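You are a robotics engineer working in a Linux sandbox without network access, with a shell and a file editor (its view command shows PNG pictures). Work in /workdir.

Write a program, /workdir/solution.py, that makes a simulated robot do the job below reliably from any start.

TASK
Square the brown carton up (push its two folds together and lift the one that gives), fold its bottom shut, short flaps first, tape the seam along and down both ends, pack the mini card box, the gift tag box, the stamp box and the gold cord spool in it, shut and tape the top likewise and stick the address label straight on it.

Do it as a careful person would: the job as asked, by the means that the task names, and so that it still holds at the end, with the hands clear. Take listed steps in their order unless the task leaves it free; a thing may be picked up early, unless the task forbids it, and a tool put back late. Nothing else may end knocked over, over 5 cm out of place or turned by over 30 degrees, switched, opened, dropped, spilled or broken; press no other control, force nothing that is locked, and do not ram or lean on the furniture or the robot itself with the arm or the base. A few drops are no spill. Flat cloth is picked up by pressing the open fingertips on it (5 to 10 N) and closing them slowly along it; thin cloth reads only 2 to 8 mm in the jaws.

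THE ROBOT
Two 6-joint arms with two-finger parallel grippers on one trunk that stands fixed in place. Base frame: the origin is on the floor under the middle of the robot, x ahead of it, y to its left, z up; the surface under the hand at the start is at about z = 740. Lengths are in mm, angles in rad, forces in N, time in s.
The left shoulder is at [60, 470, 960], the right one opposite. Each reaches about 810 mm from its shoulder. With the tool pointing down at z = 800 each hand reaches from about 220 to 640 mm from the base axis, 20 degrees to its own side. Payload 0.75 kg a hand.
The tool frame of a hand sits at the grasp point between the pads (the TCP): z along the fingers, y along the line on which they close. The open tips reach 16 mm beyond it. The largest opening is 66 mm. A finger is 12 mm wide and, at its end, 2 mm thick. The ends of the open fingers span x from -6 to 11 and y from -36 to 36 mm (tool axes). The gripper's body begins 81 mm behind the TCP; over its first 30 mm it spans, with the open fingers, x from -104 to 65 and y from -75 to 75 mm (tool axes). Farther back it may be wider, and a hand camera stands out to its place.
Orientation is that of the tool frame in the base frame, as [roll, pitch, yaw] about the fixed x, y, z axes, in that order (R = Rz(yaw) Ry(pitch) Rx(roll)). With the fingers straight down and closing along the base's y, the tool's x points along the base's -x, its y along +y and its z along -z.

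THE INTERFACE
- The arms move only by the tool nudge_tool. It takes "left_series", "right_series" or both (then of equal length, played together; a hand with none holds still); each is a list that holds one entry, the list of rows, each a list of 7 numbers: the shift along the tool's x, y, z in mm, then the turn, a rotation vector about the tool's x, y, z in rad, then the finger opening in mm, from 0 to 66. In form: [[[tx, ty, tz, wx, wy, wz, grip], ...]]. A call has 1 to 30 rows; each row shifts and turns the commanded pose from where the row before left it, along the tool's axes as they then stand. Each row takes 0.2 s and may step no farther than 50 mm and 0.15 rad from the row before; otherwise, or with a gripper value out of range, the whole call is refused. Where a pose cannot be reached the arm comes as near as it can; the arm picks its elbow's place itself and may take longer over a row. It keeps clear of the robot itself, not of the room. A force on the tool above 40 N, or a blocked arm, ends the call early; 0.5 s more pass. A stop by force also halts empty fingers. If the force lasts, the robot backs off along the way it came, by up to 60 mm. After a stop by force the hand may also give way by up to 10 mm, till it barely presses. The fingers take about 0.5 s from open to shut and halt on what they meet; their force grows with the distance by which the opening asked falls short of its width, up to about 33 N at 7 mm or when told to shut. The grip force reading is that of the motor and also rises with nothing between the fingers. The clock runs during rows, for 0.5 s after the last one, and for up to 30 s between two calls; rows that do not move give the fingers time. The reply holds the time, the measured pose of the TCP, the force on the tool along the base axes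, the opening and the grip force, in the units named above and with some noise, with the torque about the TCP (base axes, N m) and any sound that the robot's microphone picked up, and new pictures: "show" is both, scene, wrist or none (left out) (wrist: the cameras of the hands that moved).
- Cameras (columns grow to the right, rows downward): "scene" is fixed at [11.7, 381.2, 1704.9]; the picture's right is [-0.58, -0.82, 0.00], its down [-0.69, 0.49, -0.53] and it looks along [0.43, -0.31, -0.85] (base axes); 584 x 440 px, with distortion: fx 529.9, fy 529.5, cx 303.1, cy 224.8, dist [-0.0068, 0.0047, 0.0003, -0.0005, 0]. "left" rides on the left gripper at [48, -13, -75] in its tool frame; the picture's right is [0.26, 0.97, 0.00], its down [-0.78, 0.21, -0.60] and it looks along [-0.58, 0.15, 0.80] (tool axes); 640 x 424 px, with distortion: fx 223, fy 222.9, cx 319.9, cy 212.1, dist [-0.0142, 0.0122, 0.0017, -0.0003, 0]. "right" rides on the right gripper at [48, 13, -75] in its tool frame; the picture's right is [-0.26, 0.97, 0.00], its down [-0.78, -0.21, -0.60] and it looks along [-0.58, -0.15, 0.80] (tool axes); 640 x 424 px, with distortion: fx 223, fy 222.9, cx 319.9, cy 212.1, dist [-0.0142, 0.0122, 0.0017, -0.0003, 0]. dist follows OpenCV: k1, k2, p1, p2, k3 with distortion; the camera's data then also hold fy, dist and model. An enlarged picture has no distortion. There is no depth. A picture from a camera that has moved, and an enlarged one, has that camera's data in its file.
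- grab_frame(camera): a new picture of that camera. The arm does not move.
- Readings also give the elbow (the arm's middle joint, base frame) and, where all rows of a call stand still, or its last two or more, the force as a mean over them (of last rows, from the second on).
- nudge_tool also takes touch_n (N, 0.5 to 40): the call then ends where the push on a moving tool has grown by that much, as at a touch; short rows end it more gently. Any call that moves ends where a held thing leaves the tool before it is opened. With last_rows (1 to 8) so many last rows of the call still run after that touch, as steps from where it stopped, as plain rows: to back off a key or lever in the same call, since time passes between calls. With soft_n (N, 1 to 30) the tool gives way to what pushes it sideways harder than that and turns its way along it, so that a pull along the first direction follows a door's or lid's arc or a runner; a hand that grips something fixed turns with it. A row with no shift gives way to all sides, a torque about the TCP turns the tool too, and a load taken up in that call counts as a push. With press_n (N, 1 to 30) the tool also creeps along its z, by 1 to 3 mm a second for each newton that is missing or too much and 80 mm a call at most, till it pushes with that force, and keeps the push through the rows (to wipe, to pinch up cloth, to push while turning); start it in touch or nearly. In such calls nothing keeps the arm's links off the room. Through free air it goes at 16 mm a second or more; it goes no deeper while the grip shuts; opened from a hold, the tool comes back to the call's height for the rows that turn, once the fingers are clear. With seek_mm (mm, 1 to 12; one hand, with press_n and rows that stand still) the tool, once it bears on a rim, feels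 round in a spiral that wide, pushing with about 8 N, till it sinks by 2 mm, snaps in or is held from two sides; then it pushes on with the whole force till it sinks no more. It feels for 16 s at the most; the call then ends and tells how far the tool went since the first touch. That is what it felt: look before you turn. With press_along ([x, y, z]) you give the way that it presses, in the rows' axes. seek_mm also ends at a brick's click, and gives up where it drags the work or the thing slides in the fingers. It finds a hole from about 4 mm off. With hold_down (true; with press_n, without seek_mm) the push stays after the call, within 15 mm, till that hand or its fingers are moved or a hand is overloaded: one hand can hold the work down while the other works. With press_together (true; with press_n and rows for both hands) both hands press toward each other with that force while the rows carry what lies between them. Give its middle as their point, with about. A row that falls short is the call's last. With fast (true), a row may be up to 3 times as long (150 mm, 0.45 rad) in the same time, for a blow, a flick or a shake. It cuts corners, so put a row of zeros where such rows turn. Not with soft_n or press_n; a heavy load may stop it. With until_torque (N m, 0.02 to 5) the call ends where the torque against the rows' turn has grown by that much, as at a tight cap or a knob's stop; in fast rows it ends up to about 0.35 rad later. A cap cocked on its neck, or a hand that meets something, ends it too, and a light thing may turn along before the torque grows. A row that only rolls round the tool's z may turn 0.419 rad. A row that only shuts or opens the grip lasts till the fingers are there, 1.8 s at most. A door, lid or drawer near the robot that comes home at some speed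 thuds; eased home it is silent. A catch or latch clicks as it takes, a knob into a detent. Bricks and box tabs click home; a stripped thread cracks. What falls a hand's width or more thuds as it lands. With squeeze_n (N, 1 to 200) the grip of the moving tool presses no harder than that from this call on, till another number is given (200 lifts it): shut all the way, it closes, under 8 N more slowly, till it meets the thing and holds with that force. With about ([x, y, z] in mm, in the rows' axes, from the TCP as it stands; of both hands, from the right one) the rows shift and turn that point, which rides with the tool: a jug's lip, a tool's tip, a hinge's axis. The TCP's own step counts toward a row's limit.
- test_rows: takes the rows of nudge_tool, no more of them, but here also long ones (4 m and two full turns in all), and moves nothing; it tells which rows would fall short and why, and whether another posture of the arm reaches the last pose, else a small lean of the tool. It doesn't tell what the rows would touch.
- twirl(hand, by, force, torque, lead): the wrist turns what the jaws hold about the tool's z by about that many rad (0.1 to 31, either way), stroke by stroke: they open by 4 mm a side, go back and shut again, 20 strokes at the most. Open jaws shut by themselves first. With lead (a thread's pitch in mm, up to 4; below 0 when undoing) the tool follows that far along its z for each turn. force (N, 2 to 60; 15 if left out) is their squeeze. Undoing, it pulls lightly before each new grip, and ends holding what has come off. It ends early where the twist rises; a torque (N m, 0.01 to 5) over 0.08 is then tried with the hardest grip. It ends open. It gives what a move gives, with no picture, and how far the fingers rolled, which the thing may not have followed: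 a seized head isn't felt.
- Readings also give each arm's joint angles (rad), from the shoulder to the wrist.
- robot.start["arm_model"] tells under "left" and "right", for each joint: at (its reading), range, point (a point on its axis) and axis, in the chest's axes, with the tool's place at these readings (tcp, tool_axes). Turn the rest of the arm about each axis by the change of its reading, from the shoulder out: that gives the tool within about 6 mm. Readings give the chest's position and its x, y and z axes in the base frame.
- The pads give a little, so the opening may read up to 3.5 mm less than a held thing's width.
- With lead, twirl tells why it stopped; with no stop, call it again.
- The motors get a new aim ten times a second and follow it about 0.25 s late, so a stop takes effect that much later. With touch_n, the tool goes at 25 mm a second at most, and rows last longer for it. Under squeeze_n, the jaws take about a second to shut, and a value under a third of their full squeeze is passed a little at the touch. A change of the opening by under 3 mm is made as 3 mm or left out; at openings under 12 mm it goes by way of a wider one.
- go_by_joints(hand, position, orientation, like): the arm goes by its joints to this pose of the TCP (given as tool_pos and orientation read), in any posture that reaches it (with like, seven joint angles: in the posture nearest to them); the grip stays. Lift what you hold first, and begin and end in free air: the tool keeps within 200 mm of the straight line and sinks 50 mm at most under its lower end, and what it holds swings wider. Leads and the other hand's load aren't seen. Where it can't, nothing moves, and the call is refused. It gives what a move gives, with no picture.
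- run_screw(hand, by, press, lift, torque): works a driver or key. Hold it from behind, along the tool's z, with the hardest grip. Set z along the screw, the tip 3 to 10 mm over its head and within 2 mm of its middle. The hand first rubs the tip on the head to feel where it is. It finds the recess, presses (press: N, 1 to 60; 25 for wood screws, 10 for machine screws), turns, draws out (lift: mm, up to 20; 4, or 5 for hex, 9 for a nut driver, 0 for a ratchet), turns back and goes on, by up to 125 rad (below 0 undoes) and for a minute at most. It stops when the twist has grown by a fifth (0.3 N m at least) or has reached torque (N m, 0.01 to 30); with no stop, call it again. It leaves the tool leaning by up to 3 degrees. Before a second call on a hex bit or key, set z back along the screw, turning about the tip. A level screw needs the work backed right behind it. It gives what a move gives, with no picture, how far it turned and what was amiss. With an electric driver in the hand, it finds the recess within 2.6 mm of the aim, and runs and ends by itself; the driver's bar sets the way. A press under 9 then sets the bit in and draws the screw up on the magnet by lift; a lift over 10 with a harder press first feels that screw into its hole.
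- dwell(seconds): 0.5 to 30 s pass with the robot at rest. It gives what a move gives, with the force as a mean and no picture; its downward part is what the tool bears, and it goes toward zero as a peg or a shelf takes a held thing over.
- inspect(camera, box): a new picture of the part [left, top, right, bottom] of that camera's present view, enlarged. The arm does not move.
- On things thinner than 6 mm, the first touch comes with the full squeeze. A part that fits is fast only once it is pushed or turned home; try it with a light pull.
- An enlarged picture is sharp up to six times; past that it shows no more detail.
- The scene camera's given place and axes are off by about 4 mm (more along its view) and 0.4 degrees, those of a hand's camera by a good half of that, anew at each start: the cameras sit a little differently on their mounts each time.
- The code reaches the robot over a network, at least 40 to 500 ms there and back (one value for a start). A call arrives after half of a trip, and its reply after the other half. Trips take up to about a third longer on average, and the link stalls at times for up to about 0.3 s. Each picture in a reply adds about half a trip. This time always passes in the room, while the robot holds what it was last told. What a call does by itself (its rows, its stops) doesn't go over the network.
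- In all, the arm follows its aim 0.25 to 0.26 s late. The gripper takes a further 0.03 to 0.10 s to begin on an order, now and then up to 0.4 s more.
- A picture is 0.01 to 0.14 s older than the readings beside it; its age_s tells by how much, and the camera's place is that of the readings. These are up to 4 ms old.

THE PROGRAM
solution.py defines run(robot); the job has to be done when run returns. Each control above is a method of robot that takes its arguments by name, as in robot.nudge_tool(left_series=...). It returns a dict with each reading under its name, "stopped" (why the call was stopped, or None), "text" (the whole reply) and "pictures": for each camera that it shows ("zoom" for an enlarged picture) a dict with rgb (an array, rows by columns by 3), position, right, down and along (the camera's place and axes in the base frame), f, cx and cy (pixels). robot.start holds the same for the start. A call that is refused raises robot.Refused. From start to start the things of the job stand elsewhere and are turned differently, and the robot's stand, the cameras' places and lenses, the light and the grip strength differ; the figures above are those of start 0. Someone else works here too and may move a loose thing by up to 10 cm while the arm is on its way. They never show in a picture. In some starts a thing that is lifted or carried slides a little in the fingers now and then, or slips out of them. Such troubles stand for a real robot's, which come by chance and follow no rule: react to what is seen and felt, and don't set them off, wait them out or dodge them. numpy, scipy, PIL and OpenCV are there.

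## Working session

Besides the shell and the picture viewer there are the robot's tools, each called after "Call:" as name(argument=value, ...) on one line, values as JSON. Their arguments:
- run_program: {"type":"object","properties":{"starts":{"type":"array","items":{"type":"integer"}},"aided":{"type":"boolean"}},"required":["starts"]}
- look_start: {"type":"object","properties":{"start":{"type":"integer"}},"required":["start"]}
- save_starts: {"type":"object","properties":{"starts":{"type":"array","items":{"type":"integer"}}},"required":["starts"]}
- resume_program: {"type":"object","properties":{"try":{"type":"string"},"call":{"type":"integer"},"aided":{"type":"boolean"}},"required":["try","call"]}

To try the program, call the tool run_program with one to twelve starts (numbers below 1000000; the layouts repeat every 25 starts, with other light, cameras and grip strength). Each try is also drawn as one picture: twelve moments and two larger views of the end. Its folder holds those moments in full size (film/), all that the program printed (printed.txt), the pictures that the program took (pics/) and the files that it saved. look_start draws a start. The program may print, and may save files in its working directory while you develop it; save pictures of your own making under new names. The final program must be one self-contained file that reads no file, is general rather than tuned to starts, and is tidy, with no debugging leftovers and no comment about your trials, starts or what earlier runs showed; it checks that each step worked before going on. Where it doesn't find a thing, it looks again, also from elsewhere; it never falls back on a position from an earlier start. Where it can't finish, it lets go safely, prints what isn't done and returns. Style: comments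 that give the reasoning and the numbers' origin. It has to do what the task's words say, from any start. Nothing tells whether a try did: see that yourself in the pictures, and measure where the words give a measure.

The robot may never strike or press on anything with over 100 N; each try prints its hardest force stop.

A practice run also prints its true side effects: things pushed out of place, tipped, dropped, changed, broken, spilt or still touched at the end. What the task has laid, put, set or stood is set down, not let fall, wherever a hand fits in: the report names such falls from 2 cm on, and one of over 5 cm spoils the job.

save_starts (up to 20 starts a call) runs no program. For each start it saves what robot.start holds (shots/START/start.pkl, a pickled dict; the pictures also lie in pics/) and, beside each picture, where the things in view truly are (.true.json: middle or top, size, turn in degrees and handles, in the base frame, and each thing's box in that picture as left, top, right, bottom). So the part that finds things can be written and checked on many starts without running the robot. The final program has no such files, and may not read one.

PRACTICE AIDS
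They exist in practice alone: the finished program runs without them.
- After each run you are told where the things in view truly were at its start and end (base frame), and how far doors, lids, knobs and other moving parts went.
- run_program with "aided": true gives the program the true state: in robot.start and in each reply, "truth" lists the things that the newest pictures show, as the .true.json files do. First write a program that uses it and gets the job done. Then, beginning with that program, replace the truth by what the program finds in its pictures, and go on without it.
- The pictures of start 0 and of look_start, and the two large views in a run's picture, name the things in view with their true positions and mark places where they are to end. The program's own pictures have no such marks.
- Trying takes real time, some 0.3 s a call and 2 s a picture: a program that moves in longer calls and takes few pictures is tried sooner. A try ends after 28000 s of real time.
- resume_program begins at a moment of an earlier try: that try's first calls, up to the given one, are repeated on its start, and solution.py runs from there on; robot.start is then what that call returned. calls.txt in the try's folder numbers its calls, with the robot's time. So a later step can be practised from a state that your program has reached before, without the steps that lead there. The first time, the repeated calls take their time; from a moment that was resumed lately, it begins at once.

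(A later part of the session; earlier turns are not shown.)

```bash
cd /workdir; cat wrap.out | head -230
```

```text
            maps = cv2.initUndistortRectifyMap(K, np.array(picture["dist"], float), None, even,
                                               self.rgb.shape[1::-1], cv2.CV_32FC1)
        self.read_pose = pose(reply[key + "tool_pos"],
                              Rotation.from_euler("xyz", reply[key + "orientation"]).as_matrix())
            reply = self.call("go_by_joints", hand=hand, position=T[:3, 3].tolist(), like=arm.chain.reading(
                q - arm.offset), orientation=Rotation.from_matrix(T[:3, :3]).as_euler("xyz").tolist())
            late = [self.arms[h]
                    for h in hands if gap(self.arms[h].now, self.arms[h].aim) @ np.array([1, 100]) > tolerance + 0.5]
        self.play({h: [self.arms[h].aim_q] * rows for h in widths},
                  **({} if squeeze is None else {"squeeze_n": squeeze}))
        i, j = np.array([(m.queryIdx, m.trainIdx) for m, n in pairs if m.distance < 0.8 * n.distance],
                        int).reshape(-1, 2).T
        return np.r_[(miss * (weight * np.sqrt(trust))[:, None]).ravel(),
                     known * (points[:, 2] - heights) / accuracy[first], x]
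    return [(cost, axes(d, x=[0.3, 0.1, 1]) @ rz(a * DEG)) for cost, d in leans(z, spread, step)
            for a in range(0, 360, 30)]
    return [((lean / 30) ** 2 + abs(cant) / 10, axes(-normal, x=[0.3, 0.1, 1]) @ rz(a * DEG) @ rx(cant * DEG)
             @ ry(lean * DEG)) for a in range(0, 360, 15) for lean in range(-30, 31, 10) for cant in (-5, 0, 5)]
    return shift * next((s
                         for s in (1, 0.85, 0.7, 0.55, 0.4) if strain(arm, arm.solve(shifted(T, s * shift))) < 50), 0.2)
        shared = [scene.beside(arm_balls(arms[first], arms[first].solve(T), width))
                  for scene, T in zip(scenes, tasks[first][1](choice))]
        stops = start + dice.uniform(-0.1, 1.1, (120, 1)) * (goal - start) + scatter * dice.normal(
            [0, -0.7, -0.4, 0, 0, 0], 1, (120, 6))
        stops = sorted((q for q in stops if arm.chain.room(q) > 0.1 and q[4] * np.sign(goal[4]) > 0.25),
                       key=lambda q: length(start, q, goal))
        return Carton(self.T @ pose(R=rx(np.pi)), np.pi - self.skew, self.folds[::-1][:, [0, 3, 2, 1]],
                      self.taped[::-1])
        return self.walls() + [self.plate(i, None, end, FLAP / (1 + (end == 0 and i in stubs))) for i in range(4)
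                               for end in (0, 1)]
        return self.boxes() + [box(self.T, [-x, -24, 0], [x, 24, sign * z])
                               for taped, sign in zip(self.taped, (1, -1)) if taped]
        return Thing(solids, {"brown": np.array([T[:3, 3] for T, _ in solids[:4]])}, solids,
                     self.T[2, 3] - TABLE, ASKEW)
        toppled = [self.but(T=self.T @ pose(R=rot(axis * sign * np.pi / 2))) for axis in np.eye(3)
                   for sign in (1, -1) if abs(self.T[2, :3] @ axis) < 0.5]
    return Carton(floor @ pose(SHORT / 2 * np.array([np.cos(skew), 0, np.sin(skew)]) + BOARD * Z,
                               rx(np.pi / 2)), skew, folds)
    return np.array(rim + [(x, 31, 0, 19, 8) for x in (-200, -230, -260, -285)]
                    + [(-38, 12, z, 16, 2) for z in (-14, 10)], float)
    return np.array([(x * (size[0] / 2 - r + 3), y * (size[1] / 2 - r + 3), r, r, 4) for x in (-1, 0, 1)
                     for y in (-1, 1)])
COLOURS = {"blue": (-9, -0.1, 0.2, 9), "green": (-9, -0.35, -9, -0.15), "red": (0.6, 9, -0.4, 9),
           "amber": (0.26, 0.7, -9, -0.52), "brown": (0.08, 0.36, -0.6, -0.17), "grey": (-0.22, 0.14, -0.16, 0.2),
           "white": (-0.2, 0.2, -0.17, 0.2), "dark": (-0.25, 0.16, -0.16, 0.25)}
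    floor = np.maximum(np.maximum(0.7 * steepest, 0.45 * cv2.dilate(steepest, np.ones((7, 7)))),
                       2.2 * np.median(steepest[::4, ::4]))
    return [(slope >= cv2.dilate(slope, (stroke(a, 2) > 0.08).astype(np.uint8))) & (slope > floor)
            for a, slope in zip(angles, slopes)]
        self.apart = np.vstack([cv2.distanceTransform(np.uint8(~e), cv2.DIST_L2, cv2.DIST_MASK_PRECISE)
                                for e in find_edges(view.rgb)]) ** 2
        rows = [(np.roll([s, a * half[k - 2], b * half[k - 1]], k), np.eye(3)[k]) for k in range(3) for a in (-1, 1)
                for b in (-1, 1) for s in spaced(half[k])]
        rows = [(radius * level(a) + z * Z, level(a + np.pi / 2)) for a in spaced(np.pi * radius) / radius
                for z in (-height, height)]
            xs = xs + np.linalg.solve(weighted @ J + np.eye(len(x)),
                                      weighted @ across[..., None] - xs[..., None])[..., 0]
            return carton.but(T=moved(carton.T, x), skew=carton.skew + x[6] * DEG,
                              folds=dict(enumerate(carton.folds[0] + x[7:] * DEG)))
        screens = others + [carton.plate(i, end=end) for i in range(4)
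                            for end in (0, 1) if (i, end) != (wall, 0)] + carton.walls()
        tracks += [(n, k, *sight.view.project(P[n]), 0.7, carton.boxes()[n][0][2, 3])
                   for n in np.flatnonzero(sight.shows(P)) if share > FOUND]
SWEEP = np.array([[0, 148, 55], [10, 147, 53], [20, 146, 50], [35, 143, 44], [50, 140, 38], [65, 138, 33],
                  [80, 138, 30], [92, 136, 30], [104, 134, 30], [116, 132, 30], [127, 130, 30], [138, 128, 30]], float)
        self.move(speed=80, **{arm.name: shifted(
            arm.aim, within_reach(arm, arm.aim, -distances[arm.name] * arm.aim[:3, 2])) for arm in arms})
        return sorted((np.linalg.norm(np.subtract(place, wanted) / [25, 40]) + max(
            0.0, 22 - min(others.distance(c.outline()).min() for c in cartons(place))) / 3, place) for place in places)
            self.look_from(**{hand: self.vantage(hand, points.mean(0), bearing * self.rig.arms[hand].chain.side, 62,
                                                 min(300 + reach, 480))})
                T = find(sights, thing, pose([*T[:2, 3], TABLE + thing.height], rz(heading(T[:3, 0]))),
                         self.screens(*names), reach)
        thing, T = (self.carton.thing(),
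                    pose(self.carton.T[:3, 3])) if name == "carton" else (THINGS[name], self.places[name])
            F, share, _ = match(sights, thing._replace(turns=turns), T, self.screens(name), reach,
                                12.0 if name == "carton" else 6.0)
            self.look_from(**{h: self.vantage(h, self.carton.middle(), bearing * arm.chain.side, elevation, distance)
                              for h, arm in rig.arms.items()})
            return [pinning(C, R, -141, 0)] + [pinning(C, R @ rz({80: ROCK, 92: -ROCK}.get(skew, 0)))
                                               for skew in SWEEP[1:, 0]]
        options = [((place + 105) / 25 + (steep / 20) ** 2 + (bearing / 40) ** 2, (place, steep, bearing, side))
                   for place in (-105, -92, -80) for steep in (0, 7, 14, 20) for bearing in range(-30, 51, 10)
                   for side in (1, -1)]
        more, choice = choose(rig.right, options, lambda c: lifting(C, c),
                              [scene.beside(holder) for scene in scenes], OPEN)
            room = np.array([[thing.distance(at(blend(C, F, s), outline)).min() for thing in (tray, gun)]
                             for s in (0, 0.3, 0.6, 1)])
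            spare = np.r_[room[-1], opened.distance(at(inv(F), goods)).min(),
                          (gun.distance(at(F, fingers)) - hand[:, 3]).min()]
            off = np.r_[(x - 485) / 35, (bearing + 86) / 25, max(0, y + x / 2 - bearing - 490) / 25,
                        np.maximum([20, 25, 15, 20] - spare, 0) / 9]
        places = [C] + [pose([x, C[1, 3] + y, TABLE], rz(a * DEG)) for x in range(440, 516, 15)
                        for y in range(-64, 65, 8) for a in range(-102, -73, 4)]
        _, choices = choose_both(rig.arms,
                                 {h: (gripping(Z), lambda R, h=h: touching(h, R, 3)) for h in HANDS}, scenes, 0.0)
        paths = {h: [rig.arms[h].pressing(T, -8 * Z + 2.5 * k * unit(poses[-1][:3, 3] - poses[0][:3, 3] + 1e-3))
                     for T, k in zip(poses, (0, 1, 1, 1))] for h, R in choices.items() for poses in [touching(h, R)]}
            return {"left": pinning(C, R, -123 - out, heights[0]),
                    "right": shifted(arc[0], way @ [1.2 * out, 0, heights[1]])}
            (_, down, _), (_, up, share) = (fit_carton(sights, guess, self.screens("carton"))
                                            for guess in (lying, hung))
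        landing = [last.but(T=last.T @ turn_about(edge, axis * (a - np.pi / 2)))
                   for a in np.linspace(hang - 6 * DEG, np.pi / 2, 4)]
                free = c.T[:3,
                           :3] @ rot(-axis * (round_ * DEG + turn - np.clip(1.2 * (turn - 22 * DEG), 0, 50 * DEG))) @ up
        options = [(((a - 25) / 60) ** 2 + (slant / 25) ** 2 + abs(tilt - 42) / 20, (a, tilt, slant, side))
                   for a in range(-15, 66, 10) for tilt in (42, 50) for slant in (-30, -15, 0, 15, 30)
                   for side in (1, -1)]
        choices = {h: self.pick(h, options, lambda c: holding(h, c, 3), scenes, "take hold of the carton", OPEN)
                   for h in HANDS}
            cartons = [carton.but(T=pose(carton.T[:3, 3] + s * np.r_[place - carton.T[:2, 3], 0], rz(s * spin) @ rot(
                axis * s * np.pi / 2) @ carton.T[:3, :3])) .on_table(np.interp(s, [0.2, 0.45], [0, CARRY]))
                       for s in np.linspace(0, 1, 10)]
        self.steer(self.spots((420, carton.T[1, 3]), lambda place: raising(place)[3::3]), raising,
                   [1 if carton.T[2, 1] > 0 else 3])
            return [self.carton.but(T=pose(T[:3, 3] + s * np.r_[place - T[:2, 3], 0] + up * Z, rz(s * spin) @ T[
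                :3, :3])) for s, up in zip([0, 0.02, 0.25, 0.5, 0.75, 1, 1], [0, lift, lift, lift, lift, lift, 2])]
        if np.linalg.norm(spots[0][1] - T[:2, 3]) > 18 * slack or abs(spin) > 6 * DEG * slack or abs(
                self.carton.skew - np.pi / 2) > 10 * DEG:
            return [tip_pose(at(c.flap(wall), [inward * (BOARD / 2 + 2 + 8 * (a == angles[0])), aside, PUSH_REACH]),
                             rot(-W[:, 1] * rise * DEG * (a - angles[0]) / (angles[-1] - angles[0])) @ R)
                    for c, a in zip(cartons, angles)]
        return [(cost + abs(rise) / 100 + k / 3, (R, rise, aside))
                for cost, R in stances(W @ [-np.tan(lean * DEG), -asides[0] / 80, -1], 30, step=15)
                for rise in ((0, -20) if inward < 0 else (0, 20, 35)) for k, aside in enumerate(asides)], path
        return [(cost + k / 3, (R, aside)) for cost, R in gripping(cartons[-1].flap(wall)[:3, 0])
                for k, aside in enumerate(asides)], path
        whole = {h: (options, lambda choice, path=path: [path(choice)[0] @ pose(-55 * Z)] + path(choice))
                 for h, (options, path) in tasks.items()}
            cartons = [carton.but(folds=dict(zip(walls, step)))
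                       for step in np.transpose([angles for _, _, angles, _ in moves.values()]) * DEG]
        self.move(speed=28, rest=15,
                  **{h: [rig.arms[h].pressing(*pair) for pair in zip(p, forces[h])][1:] for h, p in paths.items()})
        pulled, pushed = np.linspace(rest[near], -48,
                                     5), np.r_[rest[4 - near] + 10, np.linspace(rest[4 - near], -48, 5)[1:]]
        paths = self.bend(*({a: (self.pinch, near, pulled, [0, 20, -20]),
                             b: (self.push, 4 - near, pushed, [0, 20, -20])} for a, b in (HANDS, HANDS[::-1])))
        cost, hold = self.plan({holder: self.pinch(held, [corner * a for a in (70, 55, 40)], [carton])},
                               [carton], [held])
        skews = np.r_[np.interp(first, [0, 15, 60, 100], [carton.skew, giving, giving, np.pi / 2]),
                      [np.pi / 2] * len(second)]
                along = W @ [-np.tan(np.interp(c.folds[0, wall] / DEG, [0, 149], [32, 0]) * DEG),
                             corner * np.tan(lean * DEG), -1]
                poses.append(tip_pose(at(c.flap(wall), [BOARD / 2 + 2, corner * y, z]),
                                      axes(along, y=rz(twist * DEG) @ W[:, 0])))
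        options = [(abs(lean - 15) / 30 + (50 - aside) / 30 + (58 - reach) / 12, (lean, twist + half, aside, reach))
                   for lean in range(5, 31, 5) for twist in range(-45, 46, 15) for half in (0, 180)
                   for aside in (50, 42, 34) for reach in (58, 52, 46)]
        _, hold, poses, reach = min((self.plan_short(hand, held, first, second) for held in (1, 3)),
                                    key=lambda plan: plan[0])
        needed = np.r_[np.interp(first - rest, [0, 15, 135], [0, 250, 500]) / 68,
                       np.interp(second, [max(55, rest), 110, 149], [0, 430, 530]) / reach]
            return self.push, walls[hand], [first] * (1 + wait) + [a for a in (-12, 8, 25, 45, 65, 80, 91)
                                                                   if a > first + 10], asides
            holding = self.bear, wall, [first,
                                        (first + ON_GOODS) / 2] + [ON_GOODS] * (len(closing[2]) - 2), (-32, -26, -38)
            holding = self.pinch, walls["left"], [first] + [max(first, min(a + 28, 8))
                                                            for a in closing[2][1:]], (0, -20, 20)
                self.move(left=left.pressing(T, -2 * flap_torque(1, angle - rest) / reach * Z - 5 * (angle == 90) * Z),
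                          speed=40, rest=1)
        carton, _, share = fit_carton(self.sights(CAMERAS, self.carton.outline()), self.carton.but(folds=shut),
                                      self.screens("carton"))
            return [G @ turn_about([0, 31, -10],
                                   lean * DEG * X) @ gun_grip(tilt)] + poses[:-1] + [shifted(poses[-1], [-20, 0, 110])]
        options = [(abs(tilt) / 15 + lean / 5 + abs(elevation - 45) / 40 + abs(veer + 15) / 50,
                    (tilt, lean, elevation, veer)) for tilt in (0, -5, -10) for lean in range(2, 15)
                   for elevation in (45, 60) for veer in (0, -15, -30)]
        x, _, share = fit(sights, lambda x: carton.but(T=moved(carton.T, x)).boxes(), [6, 6, 0.5, 0.1, 0.1, 2],
                          screens, 12.0)
        options = [(abs(offset) / 25 + lean / 60 + abs(tilt - 14) / 10, (spin, offset, lean, tilt)) for spin in spins
                   for offset in ((0,) if size[0] == size[1] else (-14, 0, 14)) for lean in (0, 8, 16, 24)
                   for tilt in (10, 14, 18, 22)]
        options = [((pitch / 35) ** 2 + lay / 30 + abs(slant - 45) / 40, (pitch, lay, sense * slant, side))
                   for pitch in (15, 22, 30, 38, 46) for lay in (30, 38, 46) for slant in (15, 30, 45, 52, 60, 66, 72)
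                   for sense in (1, -1) for side in (1, -1)]
        choice = self.pick("right", options, lambda c: taking(c[0], *c[2:]) + laying(S, *c[1:]), self.scene(),
                           "take the label", 12.0, steady=False)
        x, _, share = max((fit(sights, lambda x: hanging(x)[0], wider * np.array([6, 6, 2, 2, 2, 5, 6]), [], 10.0)
                           for wider in (1, 2, 3)), key=lambda found: found[1])
        R = self.pick("left", stances(-Z, 40), lambda R: dabbing(L, R, spots),
                      self.scene(without=["carton"], other=("right", None)), "press the label")
        options = [((lean / 30) ** 2, axes(-Z, y=side * L[:3, 1]) @ ry(lean * DEG)) for lean in range(-40, 41, 10)
                   for side in (1, -1)]
        (_, R), arm = min(((choose(arm, options, lambda R: dabbing(L, R, spots[::7]), self.scene(without=["carton"]),
                                   56.0), arm) for arm in self.rig.arms.values()), key=lambda plan: plan[0][0])
        short = [(h, wanted > 45) for h, wanted in (("right", 86), ("left", 45 if bottom_shut else 86))
                 if folds[self.facing(0)[h]] < wanted]
        parts = [("square the carton up", self.last_seen and abs(self.last_seen.skew / DEG - 90) < 12), (
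            "fold and tape the bottom", taped[1]), *(("pack the " + name, name not in self.goods) for name in GOODS),
                 ("shut and tape the top", taped[0]), ("stick the label on", self.done)]
            if tries[stage] > TRIES or not (self.attempt(*step)
                                            or any(self.attempt(self.recover, "label") for _ in range(3))):
```

```bash
cd /workdir; ps aux | grep 'syn.py' | head; cat syn.py | head -60; cp -r src src_prewrap; python3 wrap.py -w | tail -3; cat final.py; cat b.sh
```

```text
agent     6212  0.0  0.0   4320  2688 ?        S    23:28   0:00 grep syn.py
# syn.py first count : dry runs on made-up layouts drawn like the known ones
exec(open('/workdir/fake.py').read())
import io, contextlib
def known():
    f='/workdir/layouts.pkl'
    if os.path.exists(f): return pickle.load(open(f,'rb'))
    L={}
    for d in sorted(glob.glob('runs/*_start*')):
        cks=sorted(glob.glob(d+'/ck_[0-9][0-9][0-9].pkl'))
        if len(cks)>1 and cks[0].endswith('000.pkl'):
            T=pickle.load(open(cks[1],'rb'))['truth']; N=['brown carton','goods tray','red tape gun','address label']
            if all(n in T for n in N): L[int(d.split('start')[1])%25]=np.array([list(T[n]['centre'][:2])+[T[n]['yaw']] for n in N],float)
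    pickle.dump(L,open(f,'wb')); return L
K=np.array(list(known().values()))
def made_up(n):
    r=np.random.default_rng(n); F=K.reshape(len(K),-1)
    while True:
        v=r.multivariate_normal(F.mean(0),np.cov(F.T)*1.1).reshape(4,3)
        if (v<K.min(0)-[12,15,3]).any() or (v>K.max(0)+[12,15,3]).any(): continue
        job=build(v)
        if (gaps(job)>=LEAST-2).all(): return v,job
def build(v):
    job=fakejob(13); T={n:dict(centre=[*p[:2],815],yaw=p[2]) for n,p in zip(['brown carton','goods tray','red tape gun','address label'],v)}
    rel={n:inv(job.places['tray'])@job.places[n] for n in GOODS}
    for n in ['tray','tape gun','label feeder']: job.places[n]=true_frame(n,T)
    for n in GOODS: job.places[n]=job.places['tray']@rel[n]
    for n in job.places: job.things[n]=placed(job.places[n],THINGS[n].bulk)
    job.carton=job.last_seen=lying_carton(pose([*v[0,:2],TABLE],rz(v[0,2]*DEG)),FLAT)
    job.things['leaflet']=[box(pose([max(770,v[0,0]+340),v[0,1]-80,873],axes([-0.9,0,0.42],y=Z)),[-230,-170,-5],[230,170,5])]
    corner=[job.corners("label feeder")[:,0].max()+15,job.corners("tape gun")[:,1].min()-15,TABLE]
    job.things["rest"]=[box(pose(corner),[0,0,0],[400,-400,110])]
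    return job
def gaps(job):
    def rim(B): return np.vstack([at(T,solid_edges(h,Z,15)[0]) for T,h in B])
    B=[job.things['tray'],job.carton.boxes(),job.things['tape gun'],job.things['label feeder']]
    return np.array([Obstacles(a).distance(rim(b)).min() for a,b in zip(B,B[1:])])
G=np.array([gaps(build(v)) for v in K]); LEAST=G.min(0)
src=open('/workdir/dall.py').read(); exec(src[src.index('def one'):src.index('for r in pmap')].replace("job = fakejob(n); o = '%d:' % n","v, job = made_up(n); o = '%d %s:' % (n, squeeze(str(np.round(v).astype(int).tolist())))").replace('float(sys.argv[1]), np.random.default_rng(int(sys.argv[2]) + 100 * n)','0.7, np.random.default_rng(n)'))
if len(sys.argv)==1: print(len(K),'known; gaps',LEAST,G.max(0)); print(K.min(0),K.max(0))
elif len(sys.argv)==3:
    R=pmap(one,range(int(sys.argv[1]),int(sys.argv[1])+int(sys.argv[2])))
    for r in R:
        r=re.sub(r' \w+\(\d+s\)','',r)
        if not re.search(r'\]: ok',r): print(r)
    print(sum(' ok ' in r for r in R),'of',len(R),'ok')
# final.py: the clean program, without the development hooks
import re
parts='a_geom b_kin c_rig d_cal e_plan f_things g_see h_job'.split()
s='\n\n\n'.join(open('/workdir/src/%s.py'%p).read().strip('\n') for p in parts)+'\n\n\ndef run(robot):\n    Job(robot).work()\n'
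s=''.join(l for l in s.splitlines(True) if not re.match(r'\s*(NOTE\(|WHY\(|if _ > 3: WHY)',l))
assert 'NOTE' not in s and 'WHY' not in s
compile(s,'solution.py','exec'); open('/workdir/solution.py','w').write(s); print(s.count('\n'),'lines; longest',max(map(len,s.split('\n'))), 'over 120:',sum(len(l)>120 for l in s.split('\n')))
python3 build.py a_geom.py b_kin.py c_rig.py d_cal.py e_plan.py f_things.py g_see.py h_job.py x_dev.py x_truth.py x_exp.py x_main.py
```

```bash
cd /workdir; cat src/a_geom.py src/b_kin.py src/c_rig.py
```

```text
"""Erect a carton, tape its bottom, pack four goods in it, shut and tape its top, and label it.

The arms are soft and their readings are off by degrees, so they are first calibrated against the cameras. From then
on a model of the carton, fitted to the edges in the pictures, tells after each step what it needs next:

    square up - stand up - flare the long flaps - crease the short, then the long flaps - tape -
    roll over - stand up - flare - pack - crease - tape - label

Every grip and push is chosen from many candidates, as the one that keeps the arms clear of their stops, of each other
and of the things around.

Lengths are in mm, forces in N, speeds in mm/s, and angles in rad unless they are said to be in degrees. The things'
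sizes are measured in enlarged pictures, and forces by how far the joints yield. Clearances allow for the 3 to 5 mm by
which a calibrated hand still misses. Fixed places on the table are never where a thing is taken to be: they are the
middle of a search, or where the arms have the most room to work on the carton.
"""
import copy
from collections import Counter, namedtuple
from itertools import product

import cv2
import numpy as np
from scipy.optimize import least_squares
from scipy.spatial.distance import cdist
from scipy.spatial.transform import Rotation

# ---------------------------------------------------------------------------
# Geometry. A pose is a 4 x 4 matrix, in the base frame unless said otherwise.
# ---------------------------------------------------------------------------
X, Y, Z = np.eye(3)
HERE = np.eye(4)
DEG = np.pi / 180
HANDS = ("left", "right")
CAMERAS = HANDS + ("scene",)


class Trouble(Exception):
    """A step that could not be done."""


def opposite(hand):
    return HANDS[hand == "left"]


def unit(v):
    v = np.asarray(v, float)
    return v / np.linalg.norm(v)


def rot(v):
    """Matrix of a rotation vector."""
    return cv2.Rodrigues(np.asarray(v, float).reshape(3, 1))[0]


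def rotvec(R):
    return Rotation.from_matrix(R).as_rotvec()


def pose(p=(0, 0, 0), R=None):
    T = np.eye(4)
    T[:3, 3] = p
    if R is not None:
        T[:3, :3] = R
    return T


def inv(T):
    return pose(-T[:3, :3].T @ T[:3, 3], T[:3, :3].T)


def at(T, P):
    """Points given in the frame T, in the frame that T is given in."""
    return np.asarray(P, float) @ T[:3, :3].T + T[:3, 3]


def shifted(T, d):
    return pose(d) @ T


def turn_about(point, v):
    R = rot(v)
    return pose(np.asarray(point, float) - R @ point, R)


def axes(z, x=None, y=None):
    """Rotation with this z axis and with x (or y) as near as can be to the given way."""
    z = unit(z)
    if x is not None:
        x = unit(np.asarray(x, float) - z * (z @ x))
        return np.column_stack([x, np.cross(z, x), z])
    y = unit(np.asarray(y, float) - z * (z @ y))
    return np.column_stack([np.cross(y, z), y, z])


def blend(A, B, s):
    R = A[:3, :3] @ rot(s * rotvec(A[:3, :3].T @ B[:3, :3]))
    return pose(A[:3, 3] + s * (B[:3, 3] - A[:3, 3]), R)


def gap(A, B):
    """Distance and angle between two poses."""
    return np.linalg.norm(A[:3, 3] - B[:3, 3]), np.linalg.norm(rotvec(A[:3, :3].T @ B[:3, :3]))


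def wrap(a):
    return (a + np.pi) % (2 * np.pi) - np.pi


def heading(v):
    return np.arctan2(v[1], v[0])


def level(angle):
    return np.array([np.cos(angle), np.sin(angle), 0.0])


def rx(a):
    c, s = np.cos(a), np.sin(a)
    return np.array([[1, 0, 0], [0, c, -s], [0, s, c]])


def ry(a):
    c, s = np.cos(a), np.sin(a)
    return np.array([[c, 0, s], [0, 1, 0], [-s, 0, c]])


def rz(a):
    c, s = np.cos(a), np.sin(a)
    return np.array([[c, -s, 0], [s, c, 0], [0, 0, 1]])


class Chain:
    """One arm: waist, shoulder, elbow and a wrist whose three axes meet in a point.

    Its angles are those of the readings without the unused third one; waist, forearm roll and
    tool roll are signed so that the same formulas serve both arms.
    """

    def __init__(self, model, chest):
        used = [0, 1, 3, 4, 5, 6]
        point = np.array(model["point"])[used] + chest
        self.side = 1 if point[0][1] > 0 else -1
        self.sign = np.array([-self.side, 1, 1, -self.side, 1, -self.side])
        self.limit = np.sort(np.array(model["range"])[used] * self.sign[:, None], axis=1)
        self.shoulder = point[1]
        upper = point[2] - point[1]
        self.upper = np.linalg.norm(upper)
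        self.fore = np.linalg.norm(point[4] - point[2])
        self.hand = np.linalg.norm(np.array(model["tcp"]) + chest - point[4])
        q = self.angles(model["at"])
        self.crook = np.arctan2(upper @ level(q[0]), upper[2]) - q[1]

    def angles(self, reading):
        return np.array(reading)[[0, 1, 3, 4, 5, 6]] * self.sign

    def reading(self, q):
        return np.insert(q * self.sign, 2, 0.0).tolist()

    def links(self, q):
        """Elbow, wrist, the six joint axes and the tool's pose."""
        R0 = rz(q[0])
        elbow = self.shoulder + self.upper * (R0 @ ry(q[1] + self.crook)[:, 2])
        R2 = R0 @ ry(q[1] + q[2])
        wrist = elbow + self.fore * R2[:, 2]
        R4 = R2 @ rz(q[3]) @ ry(q[4])
        R = R4 @ rz(q[5])
        joint_axes = np.array([Z, R0[:, 1], R0[:, 1], R2[:, 2], R4[:, 1], R[:, 2]])
        return elbow, wrist, joint_axes, pose(wrist + self.hand * R[:, 2], R)

    def forward(self, q):
        return self.links(q)[3]

    def jacobian(self, q):
        elbow, wrist, a, T = self.links(q)
        arms = T[:3, 3] - np.array([self.shoulder, self.shoulder, elbow, wrist, wrist, wrist])
        return np.vstack([np.cross(a, arms).T, a.T])

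    def inverse(self, T, near=None, flip=None):
        """Angles for a tool pose (elbow up); a pose out of reach gives the stretched arm.

        Of the two wrist postures it takes the one nearer to `near`, or the one named by `flip`.
        """
        w = T[:3, 3] - self.hand * T[:3, 2] - self.shoulder
        waist = np.arctan2(w[1], w[0])
        d = np.linalg.norm(w)
        bend = np.arccos(np.clip((d * d - self.upper ** 2 - self.fore ** 2) / (2 * self.upper * self.fore), -1, 1))
        lean = np.arctan2(np.hypot(w[0], w[1]), w[2]) - np.arctan2(
            self.fore * np.sin(bend), self.upper + self.fore * np.cos(bend))
        M = (rz(waist) @ ry(lean + bend)).T @ T[:3, :3]
        found = []
        for s in ((1, -1) if flip is None else (-1,) if flip else (1,)):
            q = np.array([waist, lean - self.crook, bend + self.crook, np.arctan2(s * M[1, 2], s * M[0, 2]),
                          s * np.arccos(np.clip(M[2, 2], -1, 1)), np.arctan2(s * M[2, 1], -s * M[2, 0])])
            if near is not None:
                q[[3, 5]] = near[[3, 5]] + wrap(q[[3, 5]] - near[[3, 5]])
            found.append(q)
        return found[0] if near is None else min(found, key=lambda q: np.abs(q - near).sum())

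    def weight(self, q, load=None):
        """Torque of gravity about each joint (N m); load is (kg, point in the tool frame)."""
        elbow, wrist, a, T = self.links(q)
        s = self.shoulder
        # Masses (kg) of an arm of this build, each with the last joint that carries it.
        parts = [(0.8, s + 0.7 * (elbow - s), 1), (0.8, elbow + 0.35 * (wrist - elbow), 2),
                 (0.3, elbow + 0.85 * (wrist - elbow), 3), (0.4, wrist + 45 * T[:3, 2], 4),
                 (0.7, wrist + 115 * T[:3, 2] - 10 * T[:3, 0], 5)]
        if load is not None:
            parts.append((load[0], at(T, load[1]), 5))
        pivots = np.array([s, s, elbow, wrist, wrist, wrist])
        torque = np.zeros(6)
        for mass, centre, last in parts:
            d = centre - pivots[:last + 1]
            torque[:last + 1] += 9.81e-3 * mass * (d[:, 0] * a[:last + 1, 1] - d[:, 1] * a[:last + 1, 0])
        return torque

    def room(self, q):
        """How far (rad) the angles are from the nearest joint stop or from the stretched arm."""
        return min((q - self.limit[:, 0]).min(), (self.limit[:, 1] - q).min(), q[2] - self.crook - 0.05)


# ---------------------------------------------------------------------------
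# Pictures and motion.
# ---------------------------------------------------------------------------
TABLE = 740.0           # the table's height, the time of a row and the widest opening, as the robot's manual gives them
ROW_S = 0.2
OPEN = 66.0
JOINT_SPEED = 1.2       # rad/s in straight moves; a nearly straight wrist would else whip round
# Fitted to commanded and read joint angles: how far the soft joints give under the arm's own weight and yield to other
# torque (rad per N m), and by how much their friction leaves them behind the command.
JOINT_GIVE = np.array([0.13, 0.13, 0.12, 0.9, 0.7, 2.0]) * DEG
JOINT_YIELD = np.array([0.75, 0.28, 0.25, 0.9, 0.7, 2.5]) * DEG
JOINT_DRAG = np.array([0.27, 0.6, 0.48, 0.12, 0.13, 0.28]) * DEG


def camera_pose(picture):
    u, _, vt = np.linalg.svd(np.column_stack([picture["right"], picture["down"], picture["along"]]))
    return pose(picture["position"], u @ vt)


class View:
    """A picture without distortion, the pose of its camera (x right, y down, z along) and its arm's joint readings."""

    def __init__(self, picture, T, name, read_q=None):
        self.T, self.name, self.read_q = T, name, read_q
        self.f = float(picture["f"])
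        self.centre = np.array([picture["cx"], picture["cy"]]) - 0.5        # counted from the pixels' middles
        self.rgb = np.ascontiguousarray(picture["rgb"])
        if picture.get("dist") is not None:
            K = np.array([[self.f, 0, self.centre[0]], [0, picture["fy"], self.centre[1]], [0, 0, 1]])
            even = K.copy()
            even[1, 1] = self.f
            maps = cv2.initUndistortRectifyMap(K, np.array(picture["dist"], float), None, even,
                                               self.rgb.shape[1::-1], cv2.CV_32FC1)
            self.rgb = cv2.remap(self.rgb, *maps, cv2.INTER_CUBIC, borderMode=cv2.BORDER_REPLICATE)
        self.size = np.array(self.rgb.shape[1::-1])

    @property
    def eye(self):
        return self.T[:3, 3]

    def project(self, P):
        Q = (np.asarray(P, float) - self.eye) @ self.T[:3, :3]
        return self.f * Q[..., :2] / np.maximum(Q[..., 2:], 1.0) + self.centre

    def rays(self, uv):
        xy = (np.asarray(uv, float) - self.centre) / self.f
        d = np.concatenate([xy, np.ones_like(xy[..., :1])], -1) @ self.T[:3, :3].T
        return d / np.linalg.norm(d, axis=-1, keepdims=True)

    def hit(self, uv, height):
        """Where the rays of these pixels cross a level plane."""
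        d = self.rays(uv)
        return self.eye + d * ((height - self.eye[2]) / np.minimum(d[..., 2:], -1e-3))

    def holds(self, uv, margin=2):
        return ((uv >= margin) & (uv <= self.size - 1 - margin)).all(-1)


def sample(image, uv):
    """Values of an image at pixel places of any array shape."""
    flat = np.clip(uv, -9, 9999).astype(np.float32).reshape(-1, 2)
    n = len(flat)
    grid = np.concatenate([flat, np.zeros((512 - n % 512, 2), np.float32)]).reshape(-1, 512, 2)
    values = cv2.remap(image, grid, None, cv2.INTER_LINEAR)
    return values.reshape(-1, *image.shape[2:])[:n].reshape(uv.shape[:-1] + image.shape[2:])


class Arm:
    """What is known of one arm. `aim` is where the tool should truly be, `command` what the robot holds."""

    def __init__(self, name, start):
        self.name = name
        self.stated = Chain(start["arm_model"][name], np.array(start["chest position"]))
        self.chain = copy.copy(self.stated)     # with the shoulder where it truly is
        self.offset = np.zeros(6)       # true minus read joint angles, from the calibration
        self.mount = np.eye(4)          # the camera's true pose in its stated pose
        self.load = None                # mass (kg) and middle (tool frame) of what the hand holds
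        self.carried = None             # balls that cover it
        self.grip = OPEN
        self.read(start)
        self.resume()

    def read(self, reply):
        key = self.name + "_"
        self.read_pose = pose(reply[key + "tool_pos"],
                              Rotation.from_euler("xyz", reply[key + "orientation"]).as_matrix())
        self.read_q = self.chain.angles(reply[key + "joint angles"])
        self.force = np.array(reply[key + "ft_force"])
        self.width = reply[key + "gripper_width"]

    def resume(self):
        """Go on from where the arm stands, as the robot does after a stop."""
        self.aim_q = self.q
        self.command = self.read_pose
        self.drag = np.zeros(6)
        self.bias = np.zeros(6)

    @property
    def q(self):
        return self.read_q + self.offset

    @property
    def now(self):
        return self.chain.forward(self.q)

    @property
    def aim(self):
        return self.chain.forward(self.aim_q)

    @property
    def flipped(self):
        """Whether the wrist is bent backward."""
        return self.aim_q[4] < 0

    def solve(self, T):
        """Angles for a tool pose, with the wrist bent the way that it is now."""
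        return self.chain.inverse(T, flip=self.flipped)

    def leg(self, A, B):
        """Distance, angle and the largest turn of a joint between two tool poses."""
        return (*gap(A, B), np.abs(wrap(self.solve(A) - self.solve(B))).max())

    def order(self, q):
        """The pose to command so that the joints truly come to q, in spite of sag and friction."""
        self.drag = np.clip(self.drag + 4 * (q - self.aim_q), -JOINT_DRAG, JOINT_DRAG)
        self.bias = self.bias * np.exp(-np.abs(q - self.aim_q).max())
        self.aim_q = q
        own = self.chain.weight(q)
        sag = JOINT_GIVE * own + JOINT_YIELD * (self.chain.weight(q, self.load) - own)
        return self.stated.forward(q - self.offset - sag + self.drag + self.bias)

    def pressing(self, T, force, point=(0, 0, 16)):
        """The aim that leaves the tool at T while this point of it pushes with the force (N, base frame)."""
        q = self.solve(T)
        torque = self.chain.jacobian(q).T @ np.r_[force, np.cross(T[:3, :3] @ point, force)] / 1000
        return self.chain.forward(q + JOINT_YIELD * torque)

    def row(self, q):
        """The next row toward these angles, kept just within the limits of 50 mm and 0.15 rad."""
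        step = inv(self.command) @ self.order(q)
        shift, turn = step[:3, 3], rotvec(step[:3, :3])
        cut = min(1.0, 49.0 / (np.linalg.norm(shift) + 1e-9), 0.147 / (np.linalg.norm(turn) + 1e-9))
        shift, turn = np.round(shift * cut, 1), np.round(turn * cut, 3)
        self.command = self.command @ pose(shift, rot(turn))
        return shift.tolist() + turn.tolist() + [float(self.grip)]


class Rig:
    """The robot, moved and seen in true coordinates."""

    def __init__(self, robot):
        self.robot = robot
        self.arms = {h: Arm(h, robot.start) for h in HANDS}
        self.left, self.right = self.arms["left"], self.arms["right"]
        self.lenses = {c: {k: v for k, v in p.items() if k != "rgb"} | {"size": p["rgb"].shape[1::-1]}
                       for c, p in robot.start["pictures"].items()}
        self.scene_pose = camera_pose(self.lenses["scene"])
        self.heard = ""
        for h, arm in self.arms.items():
            arm.camera = inv(arm.read_pose) @ camera_pose(self.lenses[h])

    def call(self, control, **arguments):
        try:
            reply = getattr(self.robot, control)(**arguments)
        except self.robot.Refused as refusal:
            raise Trouble("the robot refused: %s" % refusal)
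        for h, arm in self.arms.items():
            if h + "_tool_pos" in reply:
                arm.read(reply)
        self.heard += " ".join(line for line in reply["text"].split("\n") if "heard:" in line)
        return reply

    def camera(self, name):
        if name == "scene":
            return self.scene_pose
        arm = self.arms[name]
        return arm.now @ arm.camera @ arm.mount

    def look(self, name, points=None, margin=1.15):
        """A picture; with points, enlarged (6 times at most) so that it just shows them."""
        T, lens = self.camera(name), self.lenses[name]
        origin = T, name, self.arms[name].read_q if name in HANDS else None
        if points is not None:
            Q = at(inv(T), points).reshape(-1, 3)
            uv = lens["f"] * Q[:, :2] / np.maximum(Q[:, 2:], 1.0) + [lens["cx"], lens["cy"]]
            size = np.array(lens["size"], float)
            low, high = np.clip(uv.min(0), 0, size), np.clip(uv.max(0), 0, size)
            half = size / 2 * np.clip(((high - low) / size).max() * margin, 1 / 6, 1)
            if half[0] < 0.45 * size[0]:
                middle = np.clip((low + high) / 2, half, size - half)
                box = np.round(np.r_[middle - half, middle + half]).astype(int).tolist()
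                return View(self.call("inspect", camera=name, box=box)["pictures"]["zoom"], *origin)
        return View(self.call("grab_frame", camera=name)["pictures"][name], *origin)

    def play(self, joints, **options):
        """Run the arms through these true joint angles, one row each. Tells whether all rows ran."""
        count = len(next(iter(joints.values())))
        for first in range(0, count, 30):
            series = {h + "_series": [[self.arms[h].row(q) for q in qs[first:first + 30]]] for h, qs in joints.items()}
            reply = self.call("nudge_tool", **series, **options)
            if reply["stopped"] or "out of reach" in reply["text"]:
                print("A move ended early: %s." % (reply["stopped"] or "out of reach"))
                self.anchor()
                return False
        return True

    def move(self, speed=150.0, spin=0.6, rest=0, squeeze=None, **paths):
        """Straight moves through the given poses; both hands pass their poses at the same moments."""
        paths = {h: [self.arms[h].aim] + (list(p) if isinstance(p, list) else [p]) for h, p in paths.items()}
        legs = max(len(p) for p in paths.values())
        paths = {h: p + p[-1:] * (legs - len(p)) for h, p in paths.items()}
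        steps = np.max([[self.arms[h].leg(a, b) for a, b in zip(p, p[1:])] for h, p in paths.items()], 0)
        clock = np.r_[0, np.cumsum(np.maximum((steps / [speed, spin, JOINT_SPEED]).max(1), 1e-3))]
        # Every corner of a long leg gets a row of its own; short legs are run through.
        marks = [0.0]
        for a, b in zip(clock, clock[1:]):
            if b - marks[-1] > 0.6 * ROW_S or b == clock[-1]:
                rows = max(1, int(np.ceil((b - marks[-1]) / ROW_S - 0.05)))
                marks += np.linspace(marks[-1], b, rows + 1)[1:].tolist()
        joints = {}
        for h, path in paths.items():
            chain, q, joints[h] = self.arms[h].chain, self.arms[h].aim_q, []
            for t in marks[1:] + marks[-1:] * rest:
                k = min(np.searchsorted(clock, t - 1e-9) - 1, legs - 2)
                q = chain.inverse(blend(path[k], path[k + 1], (t - clock[k]) / (clock[k + 1] - clock[k])), q)
                joints[h].append(q)
        return self.play(joints, **({} if squeeze is None else {"squeeze_n": squeeze}))

    def rows_of(self, rest=0, pace=0.45, **ways):
        """Postures, one a row, that take the arms through these true joint angles and end together."""
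        joints = {}
        for h, way in ways.items():
            arm, joints[h] = self.arms[h], []
            for a, b in zip([arm.aim_q] + way, way):
                poses = [arm.chain.forward(k) for k in np.linspace(a, b, 9)]
                far, turn = np.array([gap(*pair) for pair in zip(poses, poses[1:])]).max(0) * 8
                count = max(np.abs(b - a).max() / (2 * pace * ROW_S), far / (100 * pace), turn / (0.3 * pace))
                joints[h] += list(np.linspace(a, b, int(count) + 3)[1:])
        count = max(len(qs) for qs in joints.values()) + 1 + rest
        return {h: qs + qs[-1:] * (count - len(qs)) for h, qs in joints.items()}

    def jump(self, hand, q):
        """Let the robot plan the way to these true joint angles; this may change the wrist posture."""
        arm = self.arms[hand]
        arm.bias = np.zeros(6)
        T = arm.order(q)
        try:
            reply = self.call("go_by_joints", hand=hand, position=T[:3, 3].tolist(), like=arm.chain.reading(
                q - arm.offset), orientation=Rotation.from_matrix(T[:3, :3]).as_euler("xyz").tolist())
        except Trouble as refusal:
            reply = {"stopped": str(refusal)}
        if reply["stopped"]:
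            print("A move ended early: %s." % reply["stopped"])
            arm.resume()
            return False
        arm.command = T
        arm.aim_q = arm.chain.inverse(arm.aim, arm.q)
        return True

    def anchor(self, rise=0.0):
        """Fix the commanded pose by a move to it. Rows count from it, but a stop changes it and no reading tells it."""
        for arm in self.arms.values():
            arm.resume()
        for h, arm in self.arms.items():
            self.jump(h, arm.q - [0, rise, 0, 0, 0, 0])

    def settle(self, *hands, tolerance=1.2, tries=3):
        """In free air, trim the commands till the tools stand at their aims."""
        for _ in range(tries):
            late = [self.arms[h]
                    for h in hands if gap(self.arms[h].now, self.arms[h].aim) @ np.array([1, 100]) > tolerance + 0.5]
            if not late:
                return
            for arm in late:
                error = arm.aim_q - arm.q
                error[np.abs(error) < 0.0012] = 0
                arm.bias = arm.bias + 0.8 * error
                arm.drag = np.where(error == 0, arm.drag, np.sign(error) * JOINT_DRAG)
            self.play({arm.name: [arm.aim_q] * 3 for arm in late})

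    def fingers(self, squeeze=None, rows=4, **widths):
        """Open or shut the jaws; they take up to 4 rows for it, and 6 under a set squeeze."""
        for h, width in widths.items():
            self.arms[h].grip = width
        self.play({h: [self.arms[h].aim_q] * rows for h in widths},
                  **({} if squeeze is None else {"squeeze_n": squeeze}))
```

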